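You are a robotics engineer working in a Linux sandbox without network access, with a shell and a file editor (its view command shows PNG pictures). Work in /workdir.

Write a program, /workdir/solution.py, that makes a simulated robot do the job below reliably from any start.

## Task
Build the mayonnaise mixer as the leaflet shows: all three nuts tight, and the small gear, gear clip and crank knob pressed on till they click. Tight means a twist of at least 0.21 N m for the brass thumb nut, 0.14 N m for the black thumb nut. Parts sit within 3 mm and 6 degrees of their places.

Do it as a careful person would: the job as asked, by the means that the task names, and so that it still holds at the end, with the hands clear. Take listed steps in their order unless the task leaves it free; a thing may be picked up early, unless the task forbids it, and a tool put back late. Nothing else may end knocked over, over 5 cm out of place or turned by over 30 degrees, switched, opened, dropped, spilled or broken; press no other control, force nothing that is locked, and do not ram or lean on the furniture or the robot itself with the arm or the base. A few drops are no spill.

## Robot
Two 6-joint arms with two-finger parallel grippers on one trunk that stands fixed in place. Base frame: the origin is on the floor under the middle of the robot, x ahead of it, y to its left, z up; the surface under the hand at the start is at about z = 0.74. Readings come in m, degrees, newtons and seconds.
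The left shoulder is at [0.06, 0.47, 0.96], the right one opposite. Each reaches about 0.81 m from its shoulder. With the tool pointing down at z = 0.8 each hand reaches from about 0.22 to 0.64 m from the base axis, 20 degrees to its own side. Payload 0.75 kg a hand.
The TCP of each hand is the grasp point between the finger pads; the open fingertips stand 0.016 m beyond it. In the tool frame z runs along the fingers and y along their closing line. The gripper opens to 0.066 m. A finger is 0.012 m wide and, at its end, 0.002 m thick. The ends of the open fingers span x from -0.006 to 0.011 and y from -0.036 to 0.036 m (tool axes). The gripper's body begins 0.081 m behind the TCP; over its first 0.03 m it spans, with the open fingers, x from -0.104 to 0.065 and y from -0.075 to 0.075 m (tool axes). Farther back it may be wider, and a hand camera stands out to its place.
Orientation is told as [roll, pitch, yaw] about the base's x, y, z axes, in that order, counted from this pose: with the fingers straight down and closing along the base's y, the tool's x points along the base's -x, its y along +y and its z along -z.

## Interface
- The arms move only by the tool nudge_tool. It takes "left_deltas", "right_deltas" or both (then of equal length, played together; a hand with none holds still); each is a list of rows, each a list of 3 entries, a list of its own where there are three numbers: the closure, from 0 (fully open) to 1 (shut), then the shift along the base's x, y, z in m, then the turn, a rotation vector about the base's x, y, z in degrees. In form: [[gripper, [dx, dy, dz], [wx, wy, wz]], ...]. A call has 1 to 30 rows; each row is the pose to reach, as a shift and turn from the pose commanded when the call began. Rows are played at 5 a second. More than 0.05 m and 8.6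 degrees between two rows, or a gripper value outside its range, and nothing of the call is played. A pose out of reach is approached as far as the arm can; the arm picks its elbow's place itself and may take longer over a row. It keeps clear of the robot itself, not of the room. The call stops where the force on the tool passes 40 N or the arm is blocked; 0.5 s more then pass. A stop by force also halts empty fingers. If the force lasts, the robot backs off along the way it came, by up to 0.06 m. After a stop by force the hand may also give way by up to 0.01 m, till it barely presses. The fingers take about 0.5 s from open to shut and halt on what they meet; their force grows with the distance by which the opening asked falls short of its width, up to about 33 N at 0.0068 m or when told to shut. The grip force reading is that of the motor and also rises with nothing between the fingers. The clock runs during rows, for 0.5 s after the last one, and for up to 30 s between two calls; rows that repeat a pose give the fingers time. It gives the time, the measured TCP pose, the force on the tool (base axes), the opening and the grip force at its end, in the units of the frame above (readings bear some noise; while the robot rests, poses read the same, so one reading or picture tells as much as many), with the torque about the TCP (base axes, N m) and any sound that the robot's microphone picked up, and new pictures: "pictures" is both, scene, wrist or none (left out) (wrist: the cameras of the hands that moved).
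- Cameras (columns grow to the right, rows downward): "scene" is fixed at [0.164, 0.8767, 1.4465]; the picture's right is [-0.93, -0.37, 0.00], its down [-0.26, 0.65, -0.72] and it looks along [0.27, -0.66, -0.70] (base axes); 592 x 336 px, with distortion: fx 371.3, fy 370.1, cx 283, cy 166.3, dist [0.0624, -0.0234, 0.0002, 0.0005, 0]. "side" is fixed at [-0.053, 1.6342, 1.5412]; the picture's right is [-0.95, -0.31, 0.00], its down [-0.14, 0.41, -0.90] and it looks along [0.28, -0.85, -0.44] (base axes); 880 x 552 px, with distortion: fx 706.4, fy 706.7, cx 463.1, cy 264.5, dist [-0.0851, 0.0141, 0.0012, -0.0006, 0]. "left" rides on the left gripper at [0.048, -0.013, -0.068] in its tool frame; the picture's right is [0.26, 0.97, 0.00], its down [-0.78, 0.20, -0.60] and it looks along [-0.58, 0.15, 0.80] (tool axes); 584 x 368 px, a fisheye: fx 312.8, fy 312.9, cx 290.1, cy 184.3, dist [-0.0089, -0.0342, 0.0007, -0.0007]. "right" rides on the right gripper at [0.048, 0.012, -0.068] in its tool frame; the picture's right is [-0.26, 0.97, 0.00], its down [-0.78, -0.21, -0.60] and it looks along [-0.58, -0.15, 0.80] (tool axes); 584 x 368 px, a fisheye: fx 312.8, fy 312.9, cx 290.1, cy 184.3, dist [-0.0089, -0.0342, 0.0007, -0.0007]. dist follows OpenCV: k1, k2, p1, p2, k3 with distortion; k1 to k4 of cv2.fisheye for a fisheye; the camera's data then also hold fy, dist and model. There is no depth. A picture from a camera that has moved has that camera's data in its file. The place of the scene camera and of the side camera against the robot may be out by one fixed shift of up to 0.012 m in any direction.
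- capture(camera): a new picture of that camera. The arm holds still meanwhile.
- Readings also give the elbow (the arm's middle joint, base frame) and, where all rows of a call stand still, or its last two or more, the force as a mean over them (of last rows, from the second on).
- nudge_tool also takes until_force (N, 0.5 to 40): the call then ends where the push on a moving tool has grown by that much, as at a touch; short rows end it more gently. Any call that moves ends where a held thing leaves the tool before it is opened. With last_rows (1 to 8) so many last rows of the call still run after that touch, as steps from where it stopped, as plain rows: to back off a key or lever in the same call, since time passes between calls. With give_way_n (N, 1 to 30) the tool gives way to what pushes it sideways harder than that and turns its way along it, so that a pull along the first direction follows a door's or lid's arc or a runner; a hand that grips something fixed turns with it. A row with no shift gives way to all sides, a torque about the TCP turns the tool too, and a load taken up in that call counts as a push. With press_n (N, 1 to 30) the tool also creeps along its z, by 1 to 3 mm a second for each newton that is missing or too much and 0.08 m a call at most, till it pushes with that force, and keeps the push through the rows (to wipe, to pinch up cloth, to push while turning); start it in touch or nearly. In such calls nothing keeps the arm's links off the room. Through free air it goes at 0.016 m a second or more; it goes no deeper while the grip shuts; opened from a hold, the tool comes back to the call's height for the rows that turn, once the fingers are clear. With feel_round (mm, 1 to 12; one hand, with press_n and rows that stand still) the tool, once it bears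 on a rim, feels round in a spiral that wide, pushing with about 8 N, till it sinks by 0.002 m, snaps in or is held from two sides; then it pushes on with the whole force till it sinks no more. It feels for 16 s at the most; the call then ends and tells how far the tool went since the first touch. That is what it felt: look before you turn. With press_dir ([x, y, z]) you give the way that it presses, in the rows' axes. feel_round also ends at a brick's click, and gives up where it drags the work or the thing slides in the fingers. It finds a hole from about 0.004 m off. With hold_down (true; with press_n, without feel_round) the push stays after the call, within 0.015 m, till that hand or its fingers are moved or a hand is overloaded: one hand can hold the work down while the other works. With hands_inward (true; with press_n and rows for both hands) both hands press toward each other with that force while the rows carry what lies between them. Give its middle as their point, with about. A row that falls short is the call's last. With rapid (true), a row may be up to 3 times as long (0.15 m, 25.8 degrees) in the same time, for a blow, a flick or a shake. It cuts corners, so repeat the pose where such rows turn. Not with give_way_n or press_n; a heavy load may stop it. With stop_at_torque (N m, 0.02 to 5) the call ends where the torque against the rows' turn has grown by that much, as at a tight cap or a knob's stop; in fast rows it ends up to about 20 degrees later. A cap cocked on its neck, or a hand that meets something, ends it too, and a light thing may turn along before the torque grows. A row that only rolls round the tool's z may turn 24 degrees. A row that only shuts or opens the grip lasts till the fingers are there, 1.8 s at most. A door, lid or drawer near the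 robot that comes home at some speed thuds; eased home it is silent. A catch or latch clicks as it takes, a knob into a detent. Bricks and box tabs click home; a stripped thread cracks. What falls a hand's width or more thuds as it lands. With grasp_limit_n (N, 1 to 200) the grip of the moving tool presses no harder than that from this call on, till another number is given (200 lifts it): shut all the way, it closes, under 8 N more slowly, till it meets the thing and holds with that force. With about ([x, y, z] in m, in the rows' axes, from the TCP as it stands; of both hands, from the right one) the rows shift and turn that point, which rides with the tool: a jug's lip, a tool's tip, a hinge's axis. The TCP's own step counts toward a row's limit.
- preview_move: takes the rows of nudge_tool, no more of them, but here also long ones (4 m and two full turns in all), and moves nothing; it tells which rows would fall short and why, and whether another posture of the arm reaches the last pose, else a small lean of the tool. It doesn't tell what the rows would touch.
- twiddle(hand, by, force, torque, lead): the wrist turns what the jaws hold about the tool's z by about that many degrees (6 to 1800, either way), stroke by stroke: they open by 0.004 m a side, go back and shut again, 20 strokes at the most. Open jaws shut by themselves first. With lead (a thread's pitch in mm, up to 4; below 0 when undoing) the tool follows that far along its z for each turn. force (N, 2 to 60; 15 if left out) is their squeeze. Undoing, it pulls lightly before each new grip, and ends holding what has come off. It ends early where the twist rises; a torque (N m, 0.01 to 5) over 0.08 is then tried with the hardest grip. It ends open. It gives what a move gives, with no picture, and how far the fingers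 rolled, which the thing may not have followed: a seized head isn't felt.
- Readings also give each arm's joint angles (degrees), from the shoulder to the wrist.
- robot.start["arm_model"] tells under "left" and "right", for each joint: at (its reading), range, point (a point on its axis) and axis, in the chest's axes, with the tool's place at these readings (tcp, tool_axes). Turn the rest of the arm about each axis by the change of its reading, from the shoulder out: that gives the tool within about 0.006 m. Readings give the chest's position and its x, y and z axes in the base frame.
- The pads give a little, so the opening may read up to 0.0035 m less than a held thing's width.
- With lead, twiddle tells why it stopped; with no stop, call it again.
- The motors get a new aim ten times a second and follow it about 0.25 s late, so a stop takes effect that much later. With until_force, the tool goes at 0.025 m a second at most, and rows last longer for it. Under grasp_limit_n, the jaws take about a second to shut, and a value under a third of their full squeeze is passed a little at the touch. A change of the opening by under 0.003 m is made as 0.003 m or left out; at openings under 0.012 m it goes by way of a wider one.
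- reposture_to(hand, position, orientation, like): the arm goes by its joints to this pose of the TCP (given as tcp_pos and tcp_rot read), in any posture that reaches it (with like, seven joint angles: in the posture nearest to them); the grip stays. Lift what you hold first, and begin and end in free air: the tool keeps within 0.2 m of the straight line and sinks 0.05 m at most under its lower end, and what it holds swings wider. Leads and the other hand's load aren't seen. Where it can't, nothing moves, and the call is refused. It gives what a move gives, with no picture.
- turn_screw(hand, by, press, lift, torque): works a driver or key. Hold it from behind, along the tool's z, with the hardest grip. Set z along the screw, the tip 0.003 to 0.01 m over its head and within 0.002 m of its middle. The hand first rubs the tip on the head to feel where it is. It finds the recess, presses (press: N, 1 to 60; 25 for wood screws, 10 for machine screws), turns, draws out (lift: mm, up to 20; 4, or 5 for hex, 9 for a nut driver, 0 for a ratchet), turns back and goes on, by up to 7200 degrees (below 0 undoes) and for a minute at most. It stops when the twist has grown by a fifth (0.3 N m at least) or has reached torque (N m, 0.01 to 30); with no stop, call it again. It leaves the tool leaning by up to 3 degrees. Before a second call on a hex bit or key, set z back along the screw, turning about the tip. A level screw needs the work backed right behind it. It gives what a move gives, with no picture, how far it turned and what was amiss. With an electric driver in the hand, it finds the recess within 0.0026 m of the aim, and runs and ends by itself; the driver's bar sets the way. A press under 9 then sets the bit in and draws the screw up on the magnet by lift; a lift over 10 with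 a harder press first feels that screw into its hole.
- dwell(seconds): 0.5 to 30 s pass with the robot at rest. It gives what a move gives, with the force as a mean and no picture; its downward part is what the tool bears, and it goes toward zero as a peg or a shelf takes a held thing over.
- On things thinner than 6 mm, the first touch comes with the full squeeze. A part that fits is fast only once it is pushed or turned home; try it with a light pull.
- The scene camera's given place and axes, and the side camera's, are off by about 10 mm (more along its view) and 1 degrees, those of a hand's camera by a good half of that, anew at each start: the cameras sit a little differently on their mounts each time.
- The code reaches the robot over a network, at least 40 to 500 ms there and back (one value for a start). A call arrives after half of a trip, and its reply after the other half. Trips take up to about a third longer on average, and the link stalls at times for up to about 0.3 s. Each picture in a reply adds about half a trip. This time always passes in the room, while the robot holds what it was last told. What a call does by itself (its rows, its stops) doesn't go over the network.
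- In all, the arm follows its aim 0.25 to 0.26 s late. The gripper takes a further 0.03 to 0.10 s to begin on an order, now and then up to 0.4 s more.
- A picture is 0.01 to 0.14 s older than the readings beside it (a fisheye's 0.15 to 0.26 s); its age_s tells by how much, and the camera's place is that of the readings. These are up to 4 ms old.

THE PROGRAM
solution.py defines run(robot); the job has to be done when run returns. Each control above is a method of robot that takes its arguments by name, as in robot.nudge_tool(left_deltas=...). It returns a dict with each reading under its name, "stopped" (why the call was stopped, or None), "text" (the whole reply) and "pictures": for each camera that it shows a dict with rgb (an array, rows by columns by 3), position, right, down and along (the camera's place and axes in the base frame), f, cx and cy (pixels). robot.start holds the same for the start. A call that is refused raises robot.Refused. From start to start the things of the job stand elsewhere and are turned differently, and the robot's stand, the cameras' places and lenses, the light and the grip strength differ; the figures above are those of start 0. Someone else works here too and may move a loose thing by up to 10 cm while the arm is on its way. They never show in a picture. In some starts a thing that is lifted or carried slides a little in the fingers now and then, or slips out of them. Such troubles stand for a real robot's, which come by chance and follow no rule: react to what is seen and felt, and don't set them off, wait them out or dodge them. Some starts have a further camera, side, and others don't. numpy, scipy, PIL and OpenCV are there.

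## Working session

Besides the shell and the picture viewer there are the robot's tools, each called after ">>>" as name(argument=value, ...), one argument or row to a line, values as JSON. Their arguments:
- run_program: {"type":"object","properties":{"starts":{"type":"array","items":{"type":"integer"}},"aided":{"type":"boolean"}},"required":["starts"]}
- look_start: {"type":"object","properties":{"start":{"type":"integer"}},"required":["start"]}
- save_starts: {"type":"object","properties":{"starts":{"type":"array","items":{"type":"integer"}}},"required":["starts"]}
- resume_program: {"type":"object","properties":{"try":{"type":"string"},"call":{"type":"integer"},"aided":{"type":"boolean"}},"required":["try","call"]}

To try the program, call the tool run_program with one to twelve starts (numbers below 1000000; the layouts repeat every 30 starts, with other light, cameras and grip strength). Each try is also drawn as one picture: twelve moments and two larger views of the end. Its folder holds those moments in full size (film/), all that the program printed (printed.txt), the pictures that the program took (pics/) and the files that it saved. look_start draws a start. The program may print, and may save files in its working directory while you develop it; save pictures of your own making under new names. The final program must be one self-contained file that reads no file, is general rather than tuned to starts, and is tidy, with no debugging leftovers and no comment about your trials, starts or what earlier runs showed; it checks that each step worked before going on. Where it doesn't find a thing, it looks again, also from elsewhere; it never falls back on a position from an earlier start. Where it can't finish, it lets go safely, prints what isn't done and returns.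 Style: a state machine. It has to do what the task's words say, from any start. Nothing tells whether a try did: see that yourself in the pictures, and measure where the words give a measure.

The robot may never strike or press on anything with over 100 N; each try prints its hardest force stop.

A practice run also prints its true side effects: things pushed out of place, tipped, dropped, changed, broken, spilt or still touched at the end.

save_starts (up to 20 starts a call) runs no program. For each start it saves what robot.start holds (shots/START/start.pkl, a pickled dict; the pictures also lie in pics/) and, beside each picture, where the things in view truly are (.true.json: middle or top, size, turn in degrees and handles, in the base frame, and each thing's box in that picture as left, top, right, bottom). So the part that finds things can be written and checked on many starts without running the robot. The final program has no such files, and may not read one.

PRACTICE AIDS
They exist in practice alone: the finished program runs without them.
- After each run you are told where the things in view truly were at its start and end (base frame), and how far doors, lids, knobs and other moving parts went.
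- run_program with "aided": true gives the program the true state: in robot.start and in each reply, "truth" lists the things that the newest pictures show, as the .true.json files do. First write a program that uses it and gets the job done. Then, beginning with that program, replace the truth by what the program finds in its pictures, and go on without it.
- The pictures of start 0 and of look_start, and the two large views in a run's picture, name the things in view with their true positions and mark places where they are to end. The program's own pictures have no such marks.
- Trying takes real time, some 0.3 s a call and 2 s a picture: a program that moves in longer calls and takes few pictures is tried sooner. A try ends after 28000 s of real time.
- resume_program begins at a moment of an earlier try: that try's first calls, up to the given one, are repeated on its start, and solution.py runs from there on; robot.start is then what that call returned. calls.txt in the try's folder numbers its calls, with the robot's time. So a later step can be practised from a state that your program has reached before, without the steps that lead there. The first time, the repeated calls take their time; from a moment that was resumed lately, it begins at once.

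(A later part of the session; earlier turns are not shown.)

```bash
cd /workdir && cat src/10_geometry.py src/20_vision.py
```

```text
from copy import copy
from dataclasses import dataclass
from itertools import product

import cv2
import numpy as np
from scipy.spatial import ConvexHull
from scipy.spatial.transform import Rotation

# ----------------------------------------------------------------------------
# Geometry. Lengths are in millimetres and angles in degrees; a pose is a 4 x 4 matrix. Places are told in the
# tray's frame: its origin is on the tray where the jar's axis is at first, x points to the crank and z up.
# ----------------------------------------------------------------------------
X, Y, Z = np.eye(3)


def unit(v):
    v = np.asarray(v, float)
    return v / np.maximum(np.linalg.norm(v, axis=-1, keepdims=True), 1e-12)


def norm(v):
    return float(np.linalg.norm(v))


def angle(a, b):
    return np.degrees(np.arccos(np.clip((unit(a) * unit(b)).sum(-1), -1, 1)))


def wrap(degrees, period=360.0):
    return (degrees + period / 2) % period - period / 2


def heading(v):
    return np.degrees(np.arctan2(v[..., 1], v[..., 0]))


def pose(at=(0, 0, 0), axes=np.eye(3)):
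    T = np.zeros(np.broadcast_shapes(np.shape(at)[:-1], np.shape(axes)[:-2]) + (4, 4))
    T[..., :3, :3], T[..., :3, 3], T[..., 3, 3] = axes, at, 1
    return T


def shift(x=0.0, y=0.0, z=0.0):
    return pose(np.stack(np.broadcast_arrays(x, y, z), -1))


def spin(axis, degrees):
    """Turns about the axis of that number."""
    a = np.radians(degrees)
    T = np.zeros(np.shape(a) + (4, 4))
    i, j = (axis + 1) % 3, (axis + 2) % 3
    T[..., 3, 3] = T[..., axis, axis] = 1
    T[..., i, i] = T[..., j, j] = np.cos(a)
    T[..., j, i], T[..., i, j] = np.sin(a), -np.sin(a)
    return T


def turn(vector, about=(0, 0, 0)):
    """The turn by a rotation vector about a point."""
    R = cv2.Rodrigues(np.radians(np.asarray(vector, float)))[0]
    return pose(about - R @ np.asarray(about, float), R)


def turn_of(T):
    return Rotation.from_matrix(T[..., :3, :3]).as_rotvec(degrees=True)


def inv(T):
    back = np.swapaxes(T[..., :3, :3], -1, -2)
    return pose(-(back @ T[..., :3, 3:])[..., 0], back)


def apply(T, points):
    points = np.asarray(points, float)
    if T.ndim > 2 and points.ndim > 1:
        return points @ np.swapaxes(T[..., :3, :3], -1, -2) + T[..., None, :3, 3]
    return points @ T[:3, :3].T + T[:3, 3] if T.ndim == 2 else T[..., :3, :3] @ points + T[..., :3, 3]


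def swing(a, b, about=(0, 0, 0)):
    """The shortest turn that takes direction a to direction b."""
    axis = np.cross(a, b)
    if norm(axis) < 1e-9:
        axis = np.cross(a, X if abs(unit(a)[0]) < 0.9 else Y)
    return turn(unit(axis) * angle(a, b), about)


def levelled(T):
    """The pose as seen from above."""
    return shift(*T[:2, 3]) @ spin(2, heading(T[:3, 0]))


def blend(A, B, share):
    return pose(A[:3, 3] + share * (B[:3, 3] - A[:3, 3]), (turn(share * turn_of(B @ inv(A))) @ A)[:3, :3])


def twist(A, B):
    """The shift and turn that lead from pose B to pose A."""
    return np.concatenate([A[..., :3, 3] - B[..., :3, 3], turn_of(A @ inv(B))], -1)


def gap(A, B):
    """Distance and angle between two poses."""
    step = twist(A, B)
    return norm(step[:3]), norm(step[3:])


def grid(*values):
    """Every combination of the values, as one array for each."""
    return [a.ravel() for a in np.meshgrid(*values, indexing='ij')]


# ----------------------------------------------------------------------------
# Pictures, shapes, and fitting a shape's edges to a picture.
# ----------------------------------------------------------------------------
class View:
    """A picture with its lens and the camera's pose."""

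    def __init__(self, picture):
        self.rgb = picture['rgb']
        self.height, self.width = self.rgb.shape[:2]
        self.focal = np.array([picture['f'], picture.get('fy', picture['f'])])
        self.centre = np.array([picture['cx'], picture['cy']])
        self.dist = np.array(picture.get('dist', np.zeros(5)), float)
        self.fisheye = picture.get('model') == 'fisheye'
        axes = np.column_stack([picture['right'], picture['down'], picture['along']])
        self.pose = pose(np.array(picture['position']) * 1000, Rotation.from_matrix(axes).as_matrix())
        self.smooth = cv2.GaussianBlur(self.rgb.astype(np.float32), (0, 0), 0.6)
        self.hand = None
        self.blockers = []
        self.cast = np.zeros(2)    # the tint that white has in it
        self.maps = None

    def reduced(self, factor):
        """The same view with fewer pixels."""
        view = copy(self)
        view.smooth = cv2.resize(self.smooth, None, fx=factor, fy=factor, interpolation=cv2.INTER_AREA)
        view.height, view.width = view.smooth.shape[:2]
        view.focal, view.centre, view.maps = self.focal * factor, (self.centre + 0.5) * factor - 0.5, None
        return view

    def project(self, points):
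        p = apply(inv(self.pose), points)
        k = self.dist
        if self.fisheye:
            r = np.hypot(p[..., 0], p[..., 1]) + 1e-9
            t = np.minimum(np.arctan2(r, p[..., 2]), 1.3)
            s = t * t
            flat = p[..., :2] * (t * (1 + s * (k[0] + s * (k[1] + s * (k[2] + s * k[3])))) / r)[..., None]
        else:
            flat = p[..., :2] / np.maximum(p[..., 2:], 1.0)
            s = np.minimum((flat ** 2).sum(-1, keepdims=True), 1.5)
            flat = flat * (1 + s * (k[0] + s * k[1]))
        return flat * self.focal + self.centre

    def rays(self, pixels):
        flat = (np.asarray(pixels, float) - self.centre) / self.focal
        r = np.linalg.norm(flat, axis=-1, keepdims=True) + 1e-9
        k = self.dist if self.fisheye else [self.dist[0], self.dist[1], 0, 0]
        t = r
        for _ in range(12):
            s = np.minimum(t * t, 1.7)
            t = r / (1 + s * (k[0] + s * (k[1] + s * (k[2] + s * k[3]))))
        t = t if self.fisheye else np.arctan(t)
        return np.concatenate([flat / r * np.sin(t), np.cos(t)], -1) @ self.pose[:3, :3].T

    def at_height(self, pixels, z):
        rays = self.rays(pixels)
        return self.pose[:3, 3] + rays * ((z - self.pose[2, 3]) / np.minimum(rays[..., 2:], -1e-3))

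    def inside(self, pixels, margin=3):
        ok = ((pixels >= margin) & (pixels < np.array([self.width, self.height]) - 1 - margin)).all(-1)
        if self.fisheye:
            ok &= np.linalg.norm((pixels - self.centre) / self.focal, axis=-1) < 0.98
        return ok

    def sample(self, pixels, image=None):
        flat = np.asarray(pixels, np.float32).reshape(-1, pixels.shape[-2], 2)
        image = self.smooth if image is None else image
        got = cv2.remap(image, flat[..., 0], flat[..., 1], cv2.INTER_LINEAR, borderMode=cv2.BORDER_REPLICATE)
        return got.reshape(pixels.shape[:-1] + image.shape[2:])


class Shape:
    """Points on a thing's edges, and the solids that hide them. An edge with a radius is seen by its outline."""

    def __init__(self, spacing=1.5):
        self.spacing = spacing
        self.edges = np.zeros((0, 8))    # point, tangent, radius of the rounding, weight
        self.tubes = []
        self.hulls = []
        self.skin = np.zeros((0, 3))    # points on the outside of the solids

    def curve(self, points, tangents, radius=0.0, weight=1.0):
        ones = np.ones(len(points))
        for side in ((1, -1) if np.any(radius) else (1,)):
            rows = np.column_stack([points, unit(tangents) * ones[:, None], side * radius * ones, weight * ones])
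            self.edges = np.vstack([self.edges, rows])
        return self

    def line(self, a, b, radius=0.0, weight=1.0, end_radius=None):
        a, b = np.array(a, float), np.array(b, float)
        count = max(2, int(norm(b - a) / self.spacing + 0.43))
        share = (np.arange(count) + 0.5) / count
        if end_radius is not None:
            radius = radius + share * (end_radius - radius)
        return self.curve(a + share[:, None] * (b - a), b - a, radius, weight)

    def outline(self, corners, z, radius=0.0, weight=1.0):
        for a, b in zip(corners, corners[1:] + corners[:1]):
            self.line((*a, z), (*b, z), radius, weight)
        return self

    def circle(self, r, z, at=(0, 0), radius=0.0, weight=1.0):
        a = np.linspace(0, 2 * np.pi, max(16, int(2 * np.pi * r / self.spacing)), endpoint=False)
        points = np.column_stack([at[0] + r * np.cos(a), at[1] + r * np.sin(a), z + 0 * a])
        return self.curve(points, np.column_stack([-np.sin(a), np.cos(a), 0 * a]), radius, weight)

    def tube(self, r, z0, z1, at=(0, 0), bore=0.0, opaque=True):
        self.tubes.append((at[0], at[1], z0, z1, r, bore, opaque))
        a, z = grid(np.linspace(0, 2 * np.pi, 8 if r < 10 else 16, endpoint=False), np.linspace(z0, z1, 2 + int((z1 - z0) / 30)))
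        self.skin = np.vstack([self.skin, np.column_stack([at[0] + r * np.cos(a), at[1] + r * np.sin(a), z])])
        return self

    def rod(self, r, z0, z1, at=(0, 0), bore=0.0, weight=1.0):
        return self.line((*at, z0), (*at, z1), r, weight).tube(r, z0, z1, at, bore)

    def teeth(self, count, root, tip, height, foot=2.1, point=0.45):
        """A gear's teeth, the first of them along x."""
        for T in spin(2, np.arange(count) * 360 / count):
            for side in (1, -1):
                self.line(*apply(T, [(root, side * foot, height), (tip, side * point, height)]))
            self.line(*apply(T, [(tip, 0, 0), (tip, 0, height - 2)]), weight=0.3)
        return self.tube(tip - 1.5, 0, height).tube(tip, 0, height, opaque=False)

    def hull(self, corners):
        self.hulls.append(np.unique(ConvexHull(corners).equations.round(6), axis=0))
        self.skin = np.vstack([self.skin, corners])
        return self

    def box(self, x0, x1, y0, y1, z0, z1):
        return self.hull([(x, y, z) for x in (x0, x1) for y in (y0, y1) for z in (z0, z1)])

    def add(self, other, T=np.eye(4)):
        """Takes in another shape that stands upright at that pose."""
        R = T[:3, :3]
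        self.edges = np.vstack([self.edges, np.column_stack([apply(T, other.edges[:, :3]), other.edges[:, 3:6] @ R.T, other.edges[:, 6:]])])
        self.skin = np.vstack([self.skin, apply(T, other.skin)])
        for x, y, z0, z1, *rest in other.tubes:
            foot = apply(T, (x, y, z0))
            self.tubes.append((*foot, foot[2] + z1 - z0, *rest))
        self.hulls += [planes @ inv(T) for planes in other.hulls]
        return self

    def contour(self, eye):
        """The edge points as seen from the eye, all in the shape's own frame."""
        points, tangents, radius = self.edges[:, :3], self.edges[:, 3:6], self.edges[:, 6:7]
        to_eye = eye - points
        to_eye -= (to_eye * tangents).sum(1, keepdims=True) * tangents
        share = np.minimum(np.abs(radius) / (np.linalg.norm(to_eye, axis=1, keepdims=True) + 1e-9), 0.999)
        to_eye = unit(to_eye)
        return points + np.abs(radius) * share * to_eye + radius * np.sqrt(1 - share ** 2) * np.cross(tangents, to_eye)

    def hides(self, points, eye, skin=0.25):
        """Which points are hidden from the eye. The solids are taken smaller by the skin."""
        way = eye - points
        way = np.where(np.abs(way) < 1e-9, 1e-9, way)
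        hidden = np.zeros(len(points), bool)
        for x, y, z0, z1, r, bore, _ in (tube for tube in self.tubes if tube[6]):
            p, w = points[:, :2] - (x, y), way[:, :2]
            a, b = (w * w).sum(1), (p * w).sum(1)
            root = np.sqrt(np.maximum(b * b - a * ((p * p).sum(1) - (r - skin) ** 2), 0))
            low, high = (z0 + skin - points[:, 2]) / way[:, 2], (z1 - skin - points[:, 2]) / way[:, 2]
            enter = np.maximum(np.maximum((-b - root) / a, np.minimum(low, high)), 0)
            leave = np.minimum(np.minimum((-b + root) / a, np.maximum(low, high)), 1)
            out = np.maximum(*(np.linalg.norm(p + t[:, None] * w, axis=1) for t in (enter, leave)))
            hidden |= (enter < leave) & (out > (bore + skin if bore else -1))
        for planes in self.hulls:
            rate = way @ planes[:, :3].T
            t = -(points @ planes[:, :3].T + planes[:, 3] + skin) / np.where(np.abs(rate) < 1e-9, 1e-9, rate)
            hidden |= np.where(rate < 0, t, 0).max(1, initial=0) < np.where(rate >= 0, t, 1).min(1, initial=1)
        return hidden

    def distance(self, points, opaque=False):
        """How far the points are from the solids; below zero inside."""
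        least = np.full(points.shape[:-1], np.inf)
        for x, y, z0, z1, r, bore, _ in (tube for tube in self.tubes if tube[6] or not opaque):
            out = np.hypot(points[..., 0] - x, points[..., 1] - y)
            aside = np.maximum(out - r, bore - out) if bore else out - r
            along = np.maximum(z0 - points[..., 2], points[..., 2] - z1)
            least = np.minimum(least, np.where((aside > 0) & (along > 0), np.hypot(aside, along), np.maximum(aside, along)))
        for planes in self.hulls:
            least = np.minimum(least, (points @ planes[:, :3].T + planes[:, 3]).max(-1))
        return least


def hidden_in(view, points, others=()):
    """Which points are hidden by the fingers or by other (shape, pose) pairs."""
    eye = view.pose[:3, 3]
    hidden = np.zeros(len(points), bool)
    for shape, T in [(shape, view.pose @ T) for shape, T in view.blockers] + list(others):
        back = inv(T)
        hidden |= shape.hides(apply(back, points), apply(back, eye), skin=-0.8)
    return hidden


def in_the_way(views, shape, T, others):
    """Those of the other (shape, pose) pairs that may hide some of the shape."""
    def ball(shape, T):
        return apply(T, (shape.skin.min(0) + shape.skin.max(0)) / 2), norm(np.ptp(shape.skin, axis=0)) / 2
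    middle, size = ball(shape, T)
    lines = np.concatenate([np.linspace(middle, view.pose[:3, 3], 20) for view in views])
    return [other for other in others if np.linalg.norm(lines - ball(*other)[0], axis=1).min() < ball(*other)[1] + size + 10]


def seen_edges(view, shape, T, others=()):
    """The shape's visible edge points: their numbers, places in its frame, pixels and normals in the picture."""
    eye = apply(inv(T), view.pose[:3, 3])
    points = shape.contour(eye)
    pixels = view.project(apply(T, points))
    along = view.project(apply(T, points + 0.2 * shape.edges[:, 3:6])) - pixels
    ok = view.inside(pixels) & (np.linalg.norm(along, axis=1) * np.linalg.norm(points - eye, axis=1) > 12)
    ok[ok] = ~shape.hides(points[ok], eye)
    ok[ok] = ~hidden_in(view, apply(T, points[ok]), others)
    return np.flatnonzero(ok), points[ok], pixels[ok], unit(along[ok])[:, ::-1] * (1, -1)


def edges_across(view, pixels, normals, reach):
    """Along each normal: the offsets in pixels at which the picture has an edge, and how clear each is (0 to 1)."""
    steps = np.arange(-reach - 1, reach + 1.01, 0.5)
    line = pixels[:, None] + steps[None, :, None] * normals[:, None]
    aside = 1.2 * normals[:, None, ::-1] * (1, -1)
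    left, middle, right = (view.sample(line + side * aside) for side in (-1, 0, 1))
    profile = (left + middle + right) / 3
    slope = np.linalg.norm(profile[:, 2:] - profile[:, :-2], axis=2)
    skew = np.linalg.norm(right - left, axis=2)[:, 2:-2] / 2.4
    before, here, after = slope[:, :-2], slope[:, 1:-1], slope[:, 2:]
    peak = (here >= before) & (here > after)
    offsets = steps[2:-2] + 0.25 * (before - after) / np.where(peak, before - 2 * here + after, -1e9)
    strength = np.maximum(here - 1.5 * skew - 1.5, 0) * peak
    return offsets, strength / (strength + 10)


@dataclass
class Fit:
    pose: np.ndarray
    score: float       # the share of the expected edges that the picture has
    count: int
    spread: np.ndarray    # covariance of shift and turn, in the shape's axes


def nudged(T, step, pivot):
    return T @ shift(*step[:3]) @ turn(step[3:], pivot)


def fit_shape(views, shape, guess, doubt, reach=6.0, others=(), start=None, pivot=(0, 0, 0), axes=np.eye(3)):
    """Moves the shape so that its edges lie on those of the pictures. Doubt: how far the guess may be off along
    and about the given axes of its own; reach: how far, in pixels, the start may be off. Where there are several pictures,
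    each may slide a little, as its camera's place isn't known exactly."""
    T = guess if start is None else start
    others = in_the_way(views, shape, T, others)
    pivot = np.asarray(pivot, float)
    slack = [(len(views) > 1) * 0.7 * view.focal[0] / norm(view.pose[:3, 3] - T[:3, 3]) for view in views]
    prior = np.diag(1 / np.square(np.r_[doubt, np.repeat(slack, 2)] + 1e-3))
    prior[:6, :6] = np.kron(np.eye(2), axes) @ prior[:6, :6] @ np.kron(np.eye(2), axes.T)
    slides = np.zeros((len(views), 2))
    result = Fit(T, 0.0, 0, np.linalg.inv(prior)[:6, :6])
    for width in sorted({reach, *(w for w in (8.0, 4.0, 2.5, 2.0) if w < reach)}, reverse=True):
        rows = []
        for k, view in enumerate(views):
            index, points, pixels, normals = seen_edges(view, shape, T, others)
            if len(index) >= 8:
                rate = ((view.project(apply(T, points + 0.01 * np.eye(3)[:, None])) - pixels) * normals).sum(2).T / 0.01
                slopes = np.column_stack([rate, np.radians(np.cross(points - pivot, rate)), np.kron(np.eye(len(views))[k], normals)])
                rows.append((*edges_across(view, pixels + slides[k], normals, np.ceil(width + 1)), slopes,
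                             shape.edges[index, 7] * min(1.0, 150 / len(index))))
        if not rows:
            return result
        offsets, clear, slopes, weights = (np.concatenate(column) for column in zip(*rows))
        off = inv(guess) @ T
        so_far = np.r_[apply(off, pivot) - pivot, turn_of(off), slides.ravel()]
        step = np.zeros(len(prior))
        for sigma in np.geomspace(width / 2, max(width / 4.5, 0.45), 5):
            miss = offsets - (slopes @ step)[:, None]
            likely = clear * np.exp(-0.5 * (miss / sigma) ** 2)
            total = likely.sum(1)
            trust = weights / (total + 0.25) / sigma ** 2
            normal = (slopes * (trust * total)[:, None]).T @ slopes + prior
            step += np.linalg.solve(normal, slopes.T @ (trust * (likely * miss).sum(1)) - prior @ (so_far + step))
        T, slides = nudged(T, step[:6], pivot), slides + step[6:].reshape(-1, 2)
        found = (np.minimum(1.6 * clear, 1) * np.exp(-0.5 * ((offsets - (slopes @ step)[:, None]) / 0.8) ** 2)).max(1)
        result = Fit(T, float(found @ weights / weights.sum()), len(weights), np.linalg.inv(normal)[:6, :6])
    return result


def edge_maps(view):
    """For eight directions: how clearly the picture has an edge across that direction at or next to each pixel."""
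    if view.maps is None:
        dx, dy = (cv2.Sobel(view.smooth, cv2.CV_32F, a, 1 - a) / 8 for a in (1, 0))
        xx, xy, yy = (dx * dx).sum(2), (dx * dy).sum(2), (dy * dy).sum(2)
        view.maps = []
        for a in np.arange(8) * np.pi / 8:
            c, s = np.float32(np.cos(a)), np.float32(np.sin(a))
            across = np.maximum(c * c * xx + 2 * c * s * xy + s * s * yy, 0)
            strength = np.maximum(np.sqrt(across) - 1.5 * np.sqrt(np.maximum(xx + yy - across, 0)) - 2, 0)
            view.maps.append(cv2.GaussianBlur(cv2.dilate(strength / (strength + 8), np.ones((3, 3))), (0, 0), 1.0))
    return view.maps


def match_map(view, shape, T, radius, others=()):
    """How well the shape's outline matches when it is slid over the picture by up to so many pixels, and the
    share of its edge points that is in sight."""
    index, _, pixels, normals = seen_edges(view, shape, T, others)
    total = np.zeros((2 * radius + 1,) * 2, np.float32)
    if len(index) < 8:
        return total, 0.0
    maps, skip = edge_maps(view), max(1, len(index) // (30 + 3 * radius))
    bins = np.round(np.arctan2(normals[:, 1], normals[:, 0]) * 8 / np.pi).astype(int) % 8
    weights = shape.edges[index, 7]
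    for (u, v), k, weight in zip((np.round(pixels[::skip]).astype(int) - radius).tolist(), bins[::skip], weights[::skip].tolist()):
        patch = maps[k][max(v, 0):v + 2 * radius + 1, max(u, 0):u + 2 * radius + 1]
        total[max(-v, 0):max(-v, 0) + patch.shape[0], max(-u, 0):max(-u, 0) + patch.shape[1]] += weight * patch
    return total / weights[::skip].sum(), len(index) / len(shape.edges)


def slide_shape(view, shape, T, radius):
    """The score and the pose at which the shape's outline matches best when it is slid over the picture."""
    total, share = match_map(view, shape, T, radius)
    if not share:
        return 0.0, T
    _, points, pixels, _ = seen_edges(view, shape, T)
    middle, distance = pixels.mean(0), np.linalg.norm(apply(T, points) - view.pose[:3, 3], axis=1).mean()
    slid = middle + np.array(np.unravel_index(total.argmax(), total.shape))[::-1] - radius
    return float(total.max()), pose(distance * (view.rays(slid) - view.rays(middle))) @ T
```

```bash
cd /workdir && cat src/30_shapes.py src/35_parts.py
```

```text
# ----------------------------------------------------------------------------
# The shapes of the gripper, the mixer's base and what stands round it.
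# ----------------------------------------------------------------------------
FINGERTIP, FULL_OPENING = 16.0, 66.0
POSTS = ((-15, 85), (-15, -85), (93.8, 0))
TABLE_TOP, BLOCK_TOP, BASE_TOP, POST_TOP, DECK_TOP, STUD_TOP = -12.0, 12.0, 18.0, 108.0, 118.0, 129.1


def finger_shape(opening):
    """Both fingers in the tool frame, as they look."""
    s = Shape()
    for side in (1, -1):
        def at(x, y, z):
            return np.array([x, side * (y + opening / 2), z])
        near, far, near_out, far_out = at(8.9, -0.2, 14.4), at(-1, -0.2, 14.4), at(8.9, 1.4, 14.4), at(-1, 1.4, 14.4)
        knee, knee_out, back = at(16.4, 3.9, -24), at(16.4, 18.9, -24), at(-20.3, 5.1, -40)
        s.line(near, far, weight=2).line(near_out, knee_out).line(far, back).line(near, knee, weight=0.5)
        s.hull([near, far, near_out, far_out, knee, knee_out, back, at(-31, 8, -70), at(-31, 32, -70),
                at(19, 8, -70), at(19, 32, -70)])
        s.hull([at(x, y, z) for x, z in ((16, -24), (23, -31), (26.5, -40), (25, -52), (10, -60), (5, -30))
                for y in (4.5, 25)])
    return s


def gripper_points(opening):
    """Points on the outside of the gripper in the tool frame, each with the room that it needs round it."""
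    points = []
    for z in (16, 12, 7, 1, -7, -15, -24, -33, -43, -55, -68):
        x0, x1, y0, y1, room = (np.interp(-z, (-16, 0, 24, 40, 70), ends) for ends in (
            (-6, -7, -15, -21, -31), (9, 12, 16.5, 26.5, 26.5), (0, 0, 4, 5, 8), (2, 8, 19, 27, 40), (0, 0, 1, 2, 4)))
        points += [(x, side * (y + opening / 2), z, room) for x in (x0, (x0 + x1) / 2, x1) for y in (y0, y1) for side in (1, -1)]
    for xs, ys, zs in (((-28, 0, 28), np.linspace(-75, 75, 7), (-83, -112)), ((-104, -80, -55), (-24, 0, 24), (-83, -130)),
                       ((34, 49, 64), (-33, -11, 11, 33), (-62, -98)), ((-35, 35), (-35, 35), (-145, -180, -215))):
        points += zip(*grid(xs, ys, zs, [8]))
    return np.array(points)


def base_shape():
    s = Shape(4.0).outline([(-74, -104.2), (114.2, -104.2), (114.2, 104.2), (-74, 104.2)], 16.6)
    s.box(-74, 114.2, -104.2, 104.2, 0, 16.6).tube(60.3, 16, 22.5, bore=56.9)
    s.spacing = 2.5
    s.circle(56.9, 22.5, weight=0.5).circle(60.3, 22.5, weight=0.5).circle(56.9, 17, weight=0.5).circle(60.3, 17, weight=0.5)
    s.spacing = 1.5
    for at in POSTS:
        s.rod(8.7, BASE_TOP, POST_TOP, at, weight=0.5).circle(8.7, POST_TOP, at)
    for at in POSTS[:2]:
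        s.rod(3.75, POST_TOP, STUD_TOP - 1, at).circle(3.05, STUD_TOP, at, weight=0.5)
    return s


def tray_shape():
    s = Shape(8.0).box(-169.3, 129.3, -399.3, 399.3, TABLE_TOP, -0.7)
    for z in (-0.7, TABLE_TOP):
        s.outline([(-169.3, -399.3), (129.3, -399.3), (129.3, 399.3), (-169.3, 399.3)], z)
    return s


def stand_shapes():
    """The holders on the tray."""
    stands = [(x, y, r, h) for x, r, h in ((-54.7, 10.8, 11.7), (-121.7, 8.1, 23.7)) for y in (275, 340)]
    stands += [(-79.8, 180, 9.9, 21.7), (-125, 65, 3.9, 15)]
    blocks = ((-40, 18, -200, -190), (-40, 18, -310, -300), (99, 109, -275, -225))
    return [Shape().tube(r, 0, h, (x, y)) for x, y, r, h in stands] + [Shape().box(*sides, 0, BLOCK_TOP) for sides in blocks]


def upright(*shapes):
    """The shapes as (shape, pose) pairs."""
    return [(shape, np.eye(4)) for shape in shapes]


BASE, TRAY, STANDS = base_shape(), tray_shape(), stand_shapes()
FIXTURE = tray_shape().add(BASE)
SURFACES = Shape().box(-900, 600, -1200, 1200, -200, TABLE_TOP), Shape().box(-170, 130, -400, 400, -200, 0)
ROBOT_PLATE = Shape().box(-300, 172, -610, 610, 600, 845)    # in the robot's frame
# The room that the hands keep out of till they have seen what is in it.
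ROOM_FOR_PARTS = Shape().box(-230, 200, -700, 750, 0, 110)
ROOM_FOR_LEAFLET = Shape().hull([(x, y, z) for x, z in ((190, -12), (270, 270), (400, 270), (400, -12)) for y in (-330, 330)])


# ----------------------------------------------------------------------------
# The parts: how they look, where the fingers may take them, and where they go.
# ----------------------------------------------------------------------------
@dataclass
class Grip:
    pose: np.ndarray    # of the tool, in the part's frame
    touch: np.ndarray    # the point between the pads, in the part's frame
    lean: float
    width: float
    opening: float
    cost: float


def grips(touch, width, ways=(0,), most_lean=60, cost=0.0, depths=(10, 6, 3), slacks=(14, 7), floor=-99.0):
    """The ways to take a part at one spot: closing across each of these ways, leaning, more or less deep, but
    with no corner of the fingertips under the floor."""
    found = []
    for lean in (lean for a in (0, 10, *range(20, 149, 8)) if a <= most_lean for lean in {a, -a}):
        sin, cos = abs(np.sin(np.radians(lean))), max(np.cos(np.radians(lean)), 0.01)
        deepest = (touch[2] - floor - 7.5 * sin) / cos
        for depth in sorted({min(depth, deepest) for depth in depths if deepest > 1}):
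            found += [Grip(pose(touch) @ spin(2, way) @ spin(1, 180 + lean) @ shift(x=-1.5, z=depth - FINGERTIP), np.array(touch, float),
                           lean, width, min(width + slack, FULL_OPENING), cost + (lean / 55) ** 2 + 3 / (depth + 1) + 4 / slack)
                      for way in ways for slack in slacks]
    return found


class Part:
    """A kind of part. Its frame has z along its axis, from its lower end. Its tint is the logarithm of red and of
    blue over green, and its period is the turn that leaves it the same. It is looked for at its tilts, after a fall
    at its tumbles too, and it may be put down at its rests."""

    def __init__(self, name, shape, grips, tint=None, period=0.0, tilts=(0,), tumbles=(), rests=(0,)):
        self.name, self.shape, self.grips, self.tint, self.period = name, shape, grips, tint, period
        self.tilts, self.tumbles, self.rests = tilts, tumbles, rests
        low, high = shape.skin.min(0), shape.skin.max(0)
        self.size = norm(high - low)
        points = np.column_stack(grid(*np.linspace(low, high, 24).T))
        core = points[shape.distance(points, opaque=True) < -1.2]
        self.middle, self.core = core.mean(0), core[::1 + len(core) // 150]
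        self.spins = spin(2, np.arange(0, 360, period or 15))


def base():
    by_post = [grip for at in POSTS[:2] for z in (40, 60, 80)
               for grip in grips((*at, z), 17.4, range(0, 360, 20), 92, z / 30, (9,), (20,)) if abs(grip.lean) > 40]
    return Part('base', BASE, by_post, period=360)


def jar():
    s = Shape(3).circle(55.2, 74.5).circle(51.2, 74.5).circle(51.2, 3.2).circle(55.2, 0, weight=0.5).line((0, 0, 0), (0, 0, 74), 55.2)
    s.tube(55.2, 0, 75, bore=51.2, opaque=False).tube(55.2, 0, 3.2, opaque=False)
    s.spacing = 1
    s.rod(9.05, 3.2, 25.3).circle(9.05, 25.3).circle(6.1, 25.3).circle(9.05, 3.2, weight=0.5)
    return Part('jar', s, grips((53.2, 0, 62), 4, (90, 270), 52, depths=(12,), slacks=(20,)))


def beater():
    s = Shape(1).rod(3.75, 76.9, 109.5).circle(2.75, 111).rod(3.75, 0, 57.6, weight=0.4).tube(2.75, 109, 111)
    s.rod(6.8, 57.6, 76.9).circle(6.8, 76.9).circle(6.8, 57.6, weight=0.5).tube(36, 5, 52, opaque=False)
    s.spacing = 2.5
    for T in spin(2, np.arange(6) * 60):
        for a, b in (((6, 0, 59.9), (33.2, 0, 49.7)), ((35.2, 0, 44.7), (35.2, 0, 8.4)), ((32.2, 0, 5.4), (22, 0, 5.4))):
            s.line(*apply(T, [a, b]), 0.9, weight=0.5)
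    return Part('beater', s, grips((0, 0, 70), 13.6, (0, 15, 30, 45), depths=(7,), slacks=(16,)), period=60, tumbles=(9,))


def collar():
    s = Shape(2.5).circle(58.2, 13.4).circle(44.1, 13.4).circle(58.2, 6.9).circle(44.1, 0, weight=0.6).circle(49, 0, weight=0.5)
    s.tube(58.2, 6.9, 13.4, bore=44.1).tube(49, 0, 8, bore=44.1)
    return Part('collar', s, grips((51.1, 0, 10), 14.1, (90, 270), 52, depths=(8, 4)), (0.48, -0.53), tilts=(0, 11))


def deck():
    corners = [(-45.1, -100.2), (12.1, -100.2), (12.1, -22.1), (114.2, -22.1), (114.2, 22.1), (12.1, 22.1), (12.1, 100.2), (-45.1, 100.2)]
    s = Shape(2.5).outline(corners, 9.8).outline(corners, 0, weight=0.4).box(-45.1, 12.1, -100.2, 100.2, 0, 9.8).box(7, 114.2, -22.1, 22.1, 0, 9.8)
    s.spacing = 1.2
    for side in (1, -1):
        s.circle(8, 9.8, (-15, side * 85)).circle(15, 9.8, (-28, side * 24)).circle(8.65, 9.8, (-28, side * 24))
    s.circle(8, 9.8)
    for x, top in ((33.1, 28), (93.8, 42)):
        s.rod(3.85, 9.8, top - 1, (x, 0)).circle(3.15, top, (x, 0), weight=0.5)
    across_bar = [grip for y in (38, -38) for grip in grips((-16.5, y, 5), 57.2, (90, 270), 52, 0.5, (9,), (14,))]
    return Part('deck', s, grips((26, 0, 5), 44.2, (0, 180), 52, depths=(9,)) + across_bar, (0.04, -0.11), period=360)


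def nut(name, r, tint, tilts):
    s = Shape(1).circle(r, 15).circle(r, 5.5).rod(r, 5.5, 15).circle(4.35, 15, weight=3)
    s.rod(8.5, 0, 5.5, weight=0.5).circle(8.5, 0, weight=0.5).circle(4.35, 0, weight=1.5)
    return Part(name, s, grips((0, 0, 10.5), 2 * r, most_lean=140, depths=(7, 3.5), floor=2), tint,
                tilts=tilts, tumbles=(23, 40, 90, 180), rests=(0, 90))


def small_gear():
    s = Shape(1).teeth(10, 9.6, 15, 10, 2.2, 0.6).rod(8.4, 10, 20.2).circle(8.4, 20.2)
    by_hub = grips((0, 0, 17.5), 16.8, (0, 18), 44, depths=(6,), slacks=(16, 8), floor=11.3)
    by_teeth = grips((0, 0, 7.5), 28.8, (0,), 36, 0.5, depths=(6,), floor=1.3)
    from_aside = [grip for grip in grips((0, 0, 5), 28.8, most_lean=148, cost=3.0, depths=(7,)) if abs(grip.lean) > 40]
    return Part('small gear', s, by_hub + by_teeth + from_aside, GREY, 36, (0, 20, 39), (90, 123, 180), (0, 90))


def middle_gear():
    s = Shape(1.3).teeth(16, 17, 22.3, 9.7, 2.1, 0.56).circle(4.35, 9.7, weight=2)
    return Part('middle gear', s, grips((0, 0, 7.5), 44, (0, 11.25), depths=(6,), floor=1.3), (-0.45, 0.48), 22.5, (0, 10, 21, 33))


def clip():
    s = Shape(0.8).rod(8.5, 0, 11.8).circle(8.5, 0).circle(8.5, 11.8).circle(6.5, 13.9).tube(6.5, 11, 13.9).circle(4, 0, weight=0.5)
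    return Part('clip', s, grips((0, 0, 8.5), 17, depths=(7,), floor=1.5) + grips((0, 0, 7), 17, most_lean=140, cost=1.0, depths=(5,)),
                GREY, tumbles=(90, 180), rests=(0, 90))


def large_gear():
    s = Shape(2).teeth(32, 37.5, 42.4, 10, 2.1, 0.6)
    s.spacing = 1
    s.rod(11.8, 10, 22).circle(11.8, 22).circle(11.8, 10, weight=0.5).circle(4.4, 22).add(PIN)
    return Part('large gear', s, grips((0, 0, 19), 23.6, range(0, 360, 15), depths=(7,), slacks=(12,), floor=11.3), (1.2, -0.13), 360, (0, 12))


def knob():
    s = Shape(1).rod(8.5, 0, 30).line((0, 0, 30), (0, 0, 36), 8.5, end_radius=11.5).rod(11.5, 36, 49.5).tube(8.5, 29, 37)
    s.circle(8.5, 0).circle(5.5, 0).circle(11.5, 36, weight=0.5).circle(9.8, 49.5, radius=1.7).tube(9.8, 49, 50).tube(9.8, 49, 51.2, opaque=False)
    return Part('knob', s, grips((0, 0, 42), 23, most_lean=140) + grips((0, 0, 21), 17, most_lean=132, cost=0.3, depths=(6, 3)),
                (0.25, -0.39), tilts=(0, 85), tumbles=(70, 100, 180), rests=(0, 85))


def dripper(name, tint):
    s = Shape(1.3).rod(14.9, 11.1, 53.6).circle(14.9, 53.6).circle(11.5, 53.6).circle(14.9, 11.1).rod(4.9, 0, 11.1).circle(4.9, 0)
    return Part(name, s, grips((0, 0, 42), 29.8, most_lean=140, depths=(11, 7, 3.5)) + grips((0, 0, 26), 29.8, most_lean=124, cost=0.3, depths=(9,)),
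                tint, tilts=(0, 90), tumbles=(70, 110, 180), rests=(0, 90))


def needle():
    s = Shape(1).rod(1.6, 0, 46.7, weight=0.7).rod(7.8, 46.7, 58.2).circle(7.8, 46.7).circle(7.8, 58.2, weight=0.7)
    s.circle(5.8, 60.1, weight=0.7).tube(5.8, 57, 60.1)
    by_shaft = [grip for z in (15, 26, 37) for grip in grips((0, 0, z), 3.2, most_lean=140, cost=5.0, depths=(0.09 * z + 1,), slacks=(10,))]
    return Part('needle', s, grips((0, 0, 53), 15.6, most_lean=140, depths=(6, 4, 2)) + by_shaft, GREY,
                tilts=(0, 70, 83, 96, 109, 180), rests=(83, 120))


def leaflet():
    """The leaflet on its easel, with the lines that are printed on it."""
    def at(y, up):
        return up * 0.5, y, up * 0.866
    s = Shape(5).hull([at(y, up) for y in (211, -211) for up in (0, 305)] + [(170, 211, 0), (170, -211, 0)])
    for y, low, high, weight in ((211, 3, 305, 0.5), (-211, 3, 305, 0.5), (120, 12, 276, 0.5), (39, 12, 276, 0.5), (-108, 17, 78, 4), (-177, 17, 78, 4)):
        s.line(at(y, low), at(y, high), weight=weight)
    for up, left, right, weight in ((3, 211, -211, 1), (100, 201, -201, 0.5), (17, -108, -177, 4), (78, -108, -177, 4)):
        s.line(at(left, up), at(right, up), weight=weight)
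    board = Part('leaflet', s, [], period=360)
    board.middle, board.size = np.array(at(-142, 48)), 180
    return board


CRANK_PIN, GREY = (29.1, 0), (0.01, 0.0)
PIN = Shape(0.7).rod(3.95, 10, 21.3, CRANK_PIN).circle(3.95, 21.3, CRANK_PIN).circle(3.95, 10, CRANK_PIN).circle(2.9, 22.5, CRANK_PIN)
PARTS = {part.name: part for part in (
    base(), jar(), beater(), collar(), deck(), nut('brass nut', 14.7, (0.28, -1.08), (0, 23, 40, 57, 73, 90)),
    small_gear(), middle_gear(), clip(), large_gear(), nut('black nut', 13.3, GREY, (0,)), knob(),
    dripper('oil dripper', (0.25, -1.5)), dripper('lemon dripper', (-0.55, -0.91)), needle())}
LEAFLET = leaflet()
```

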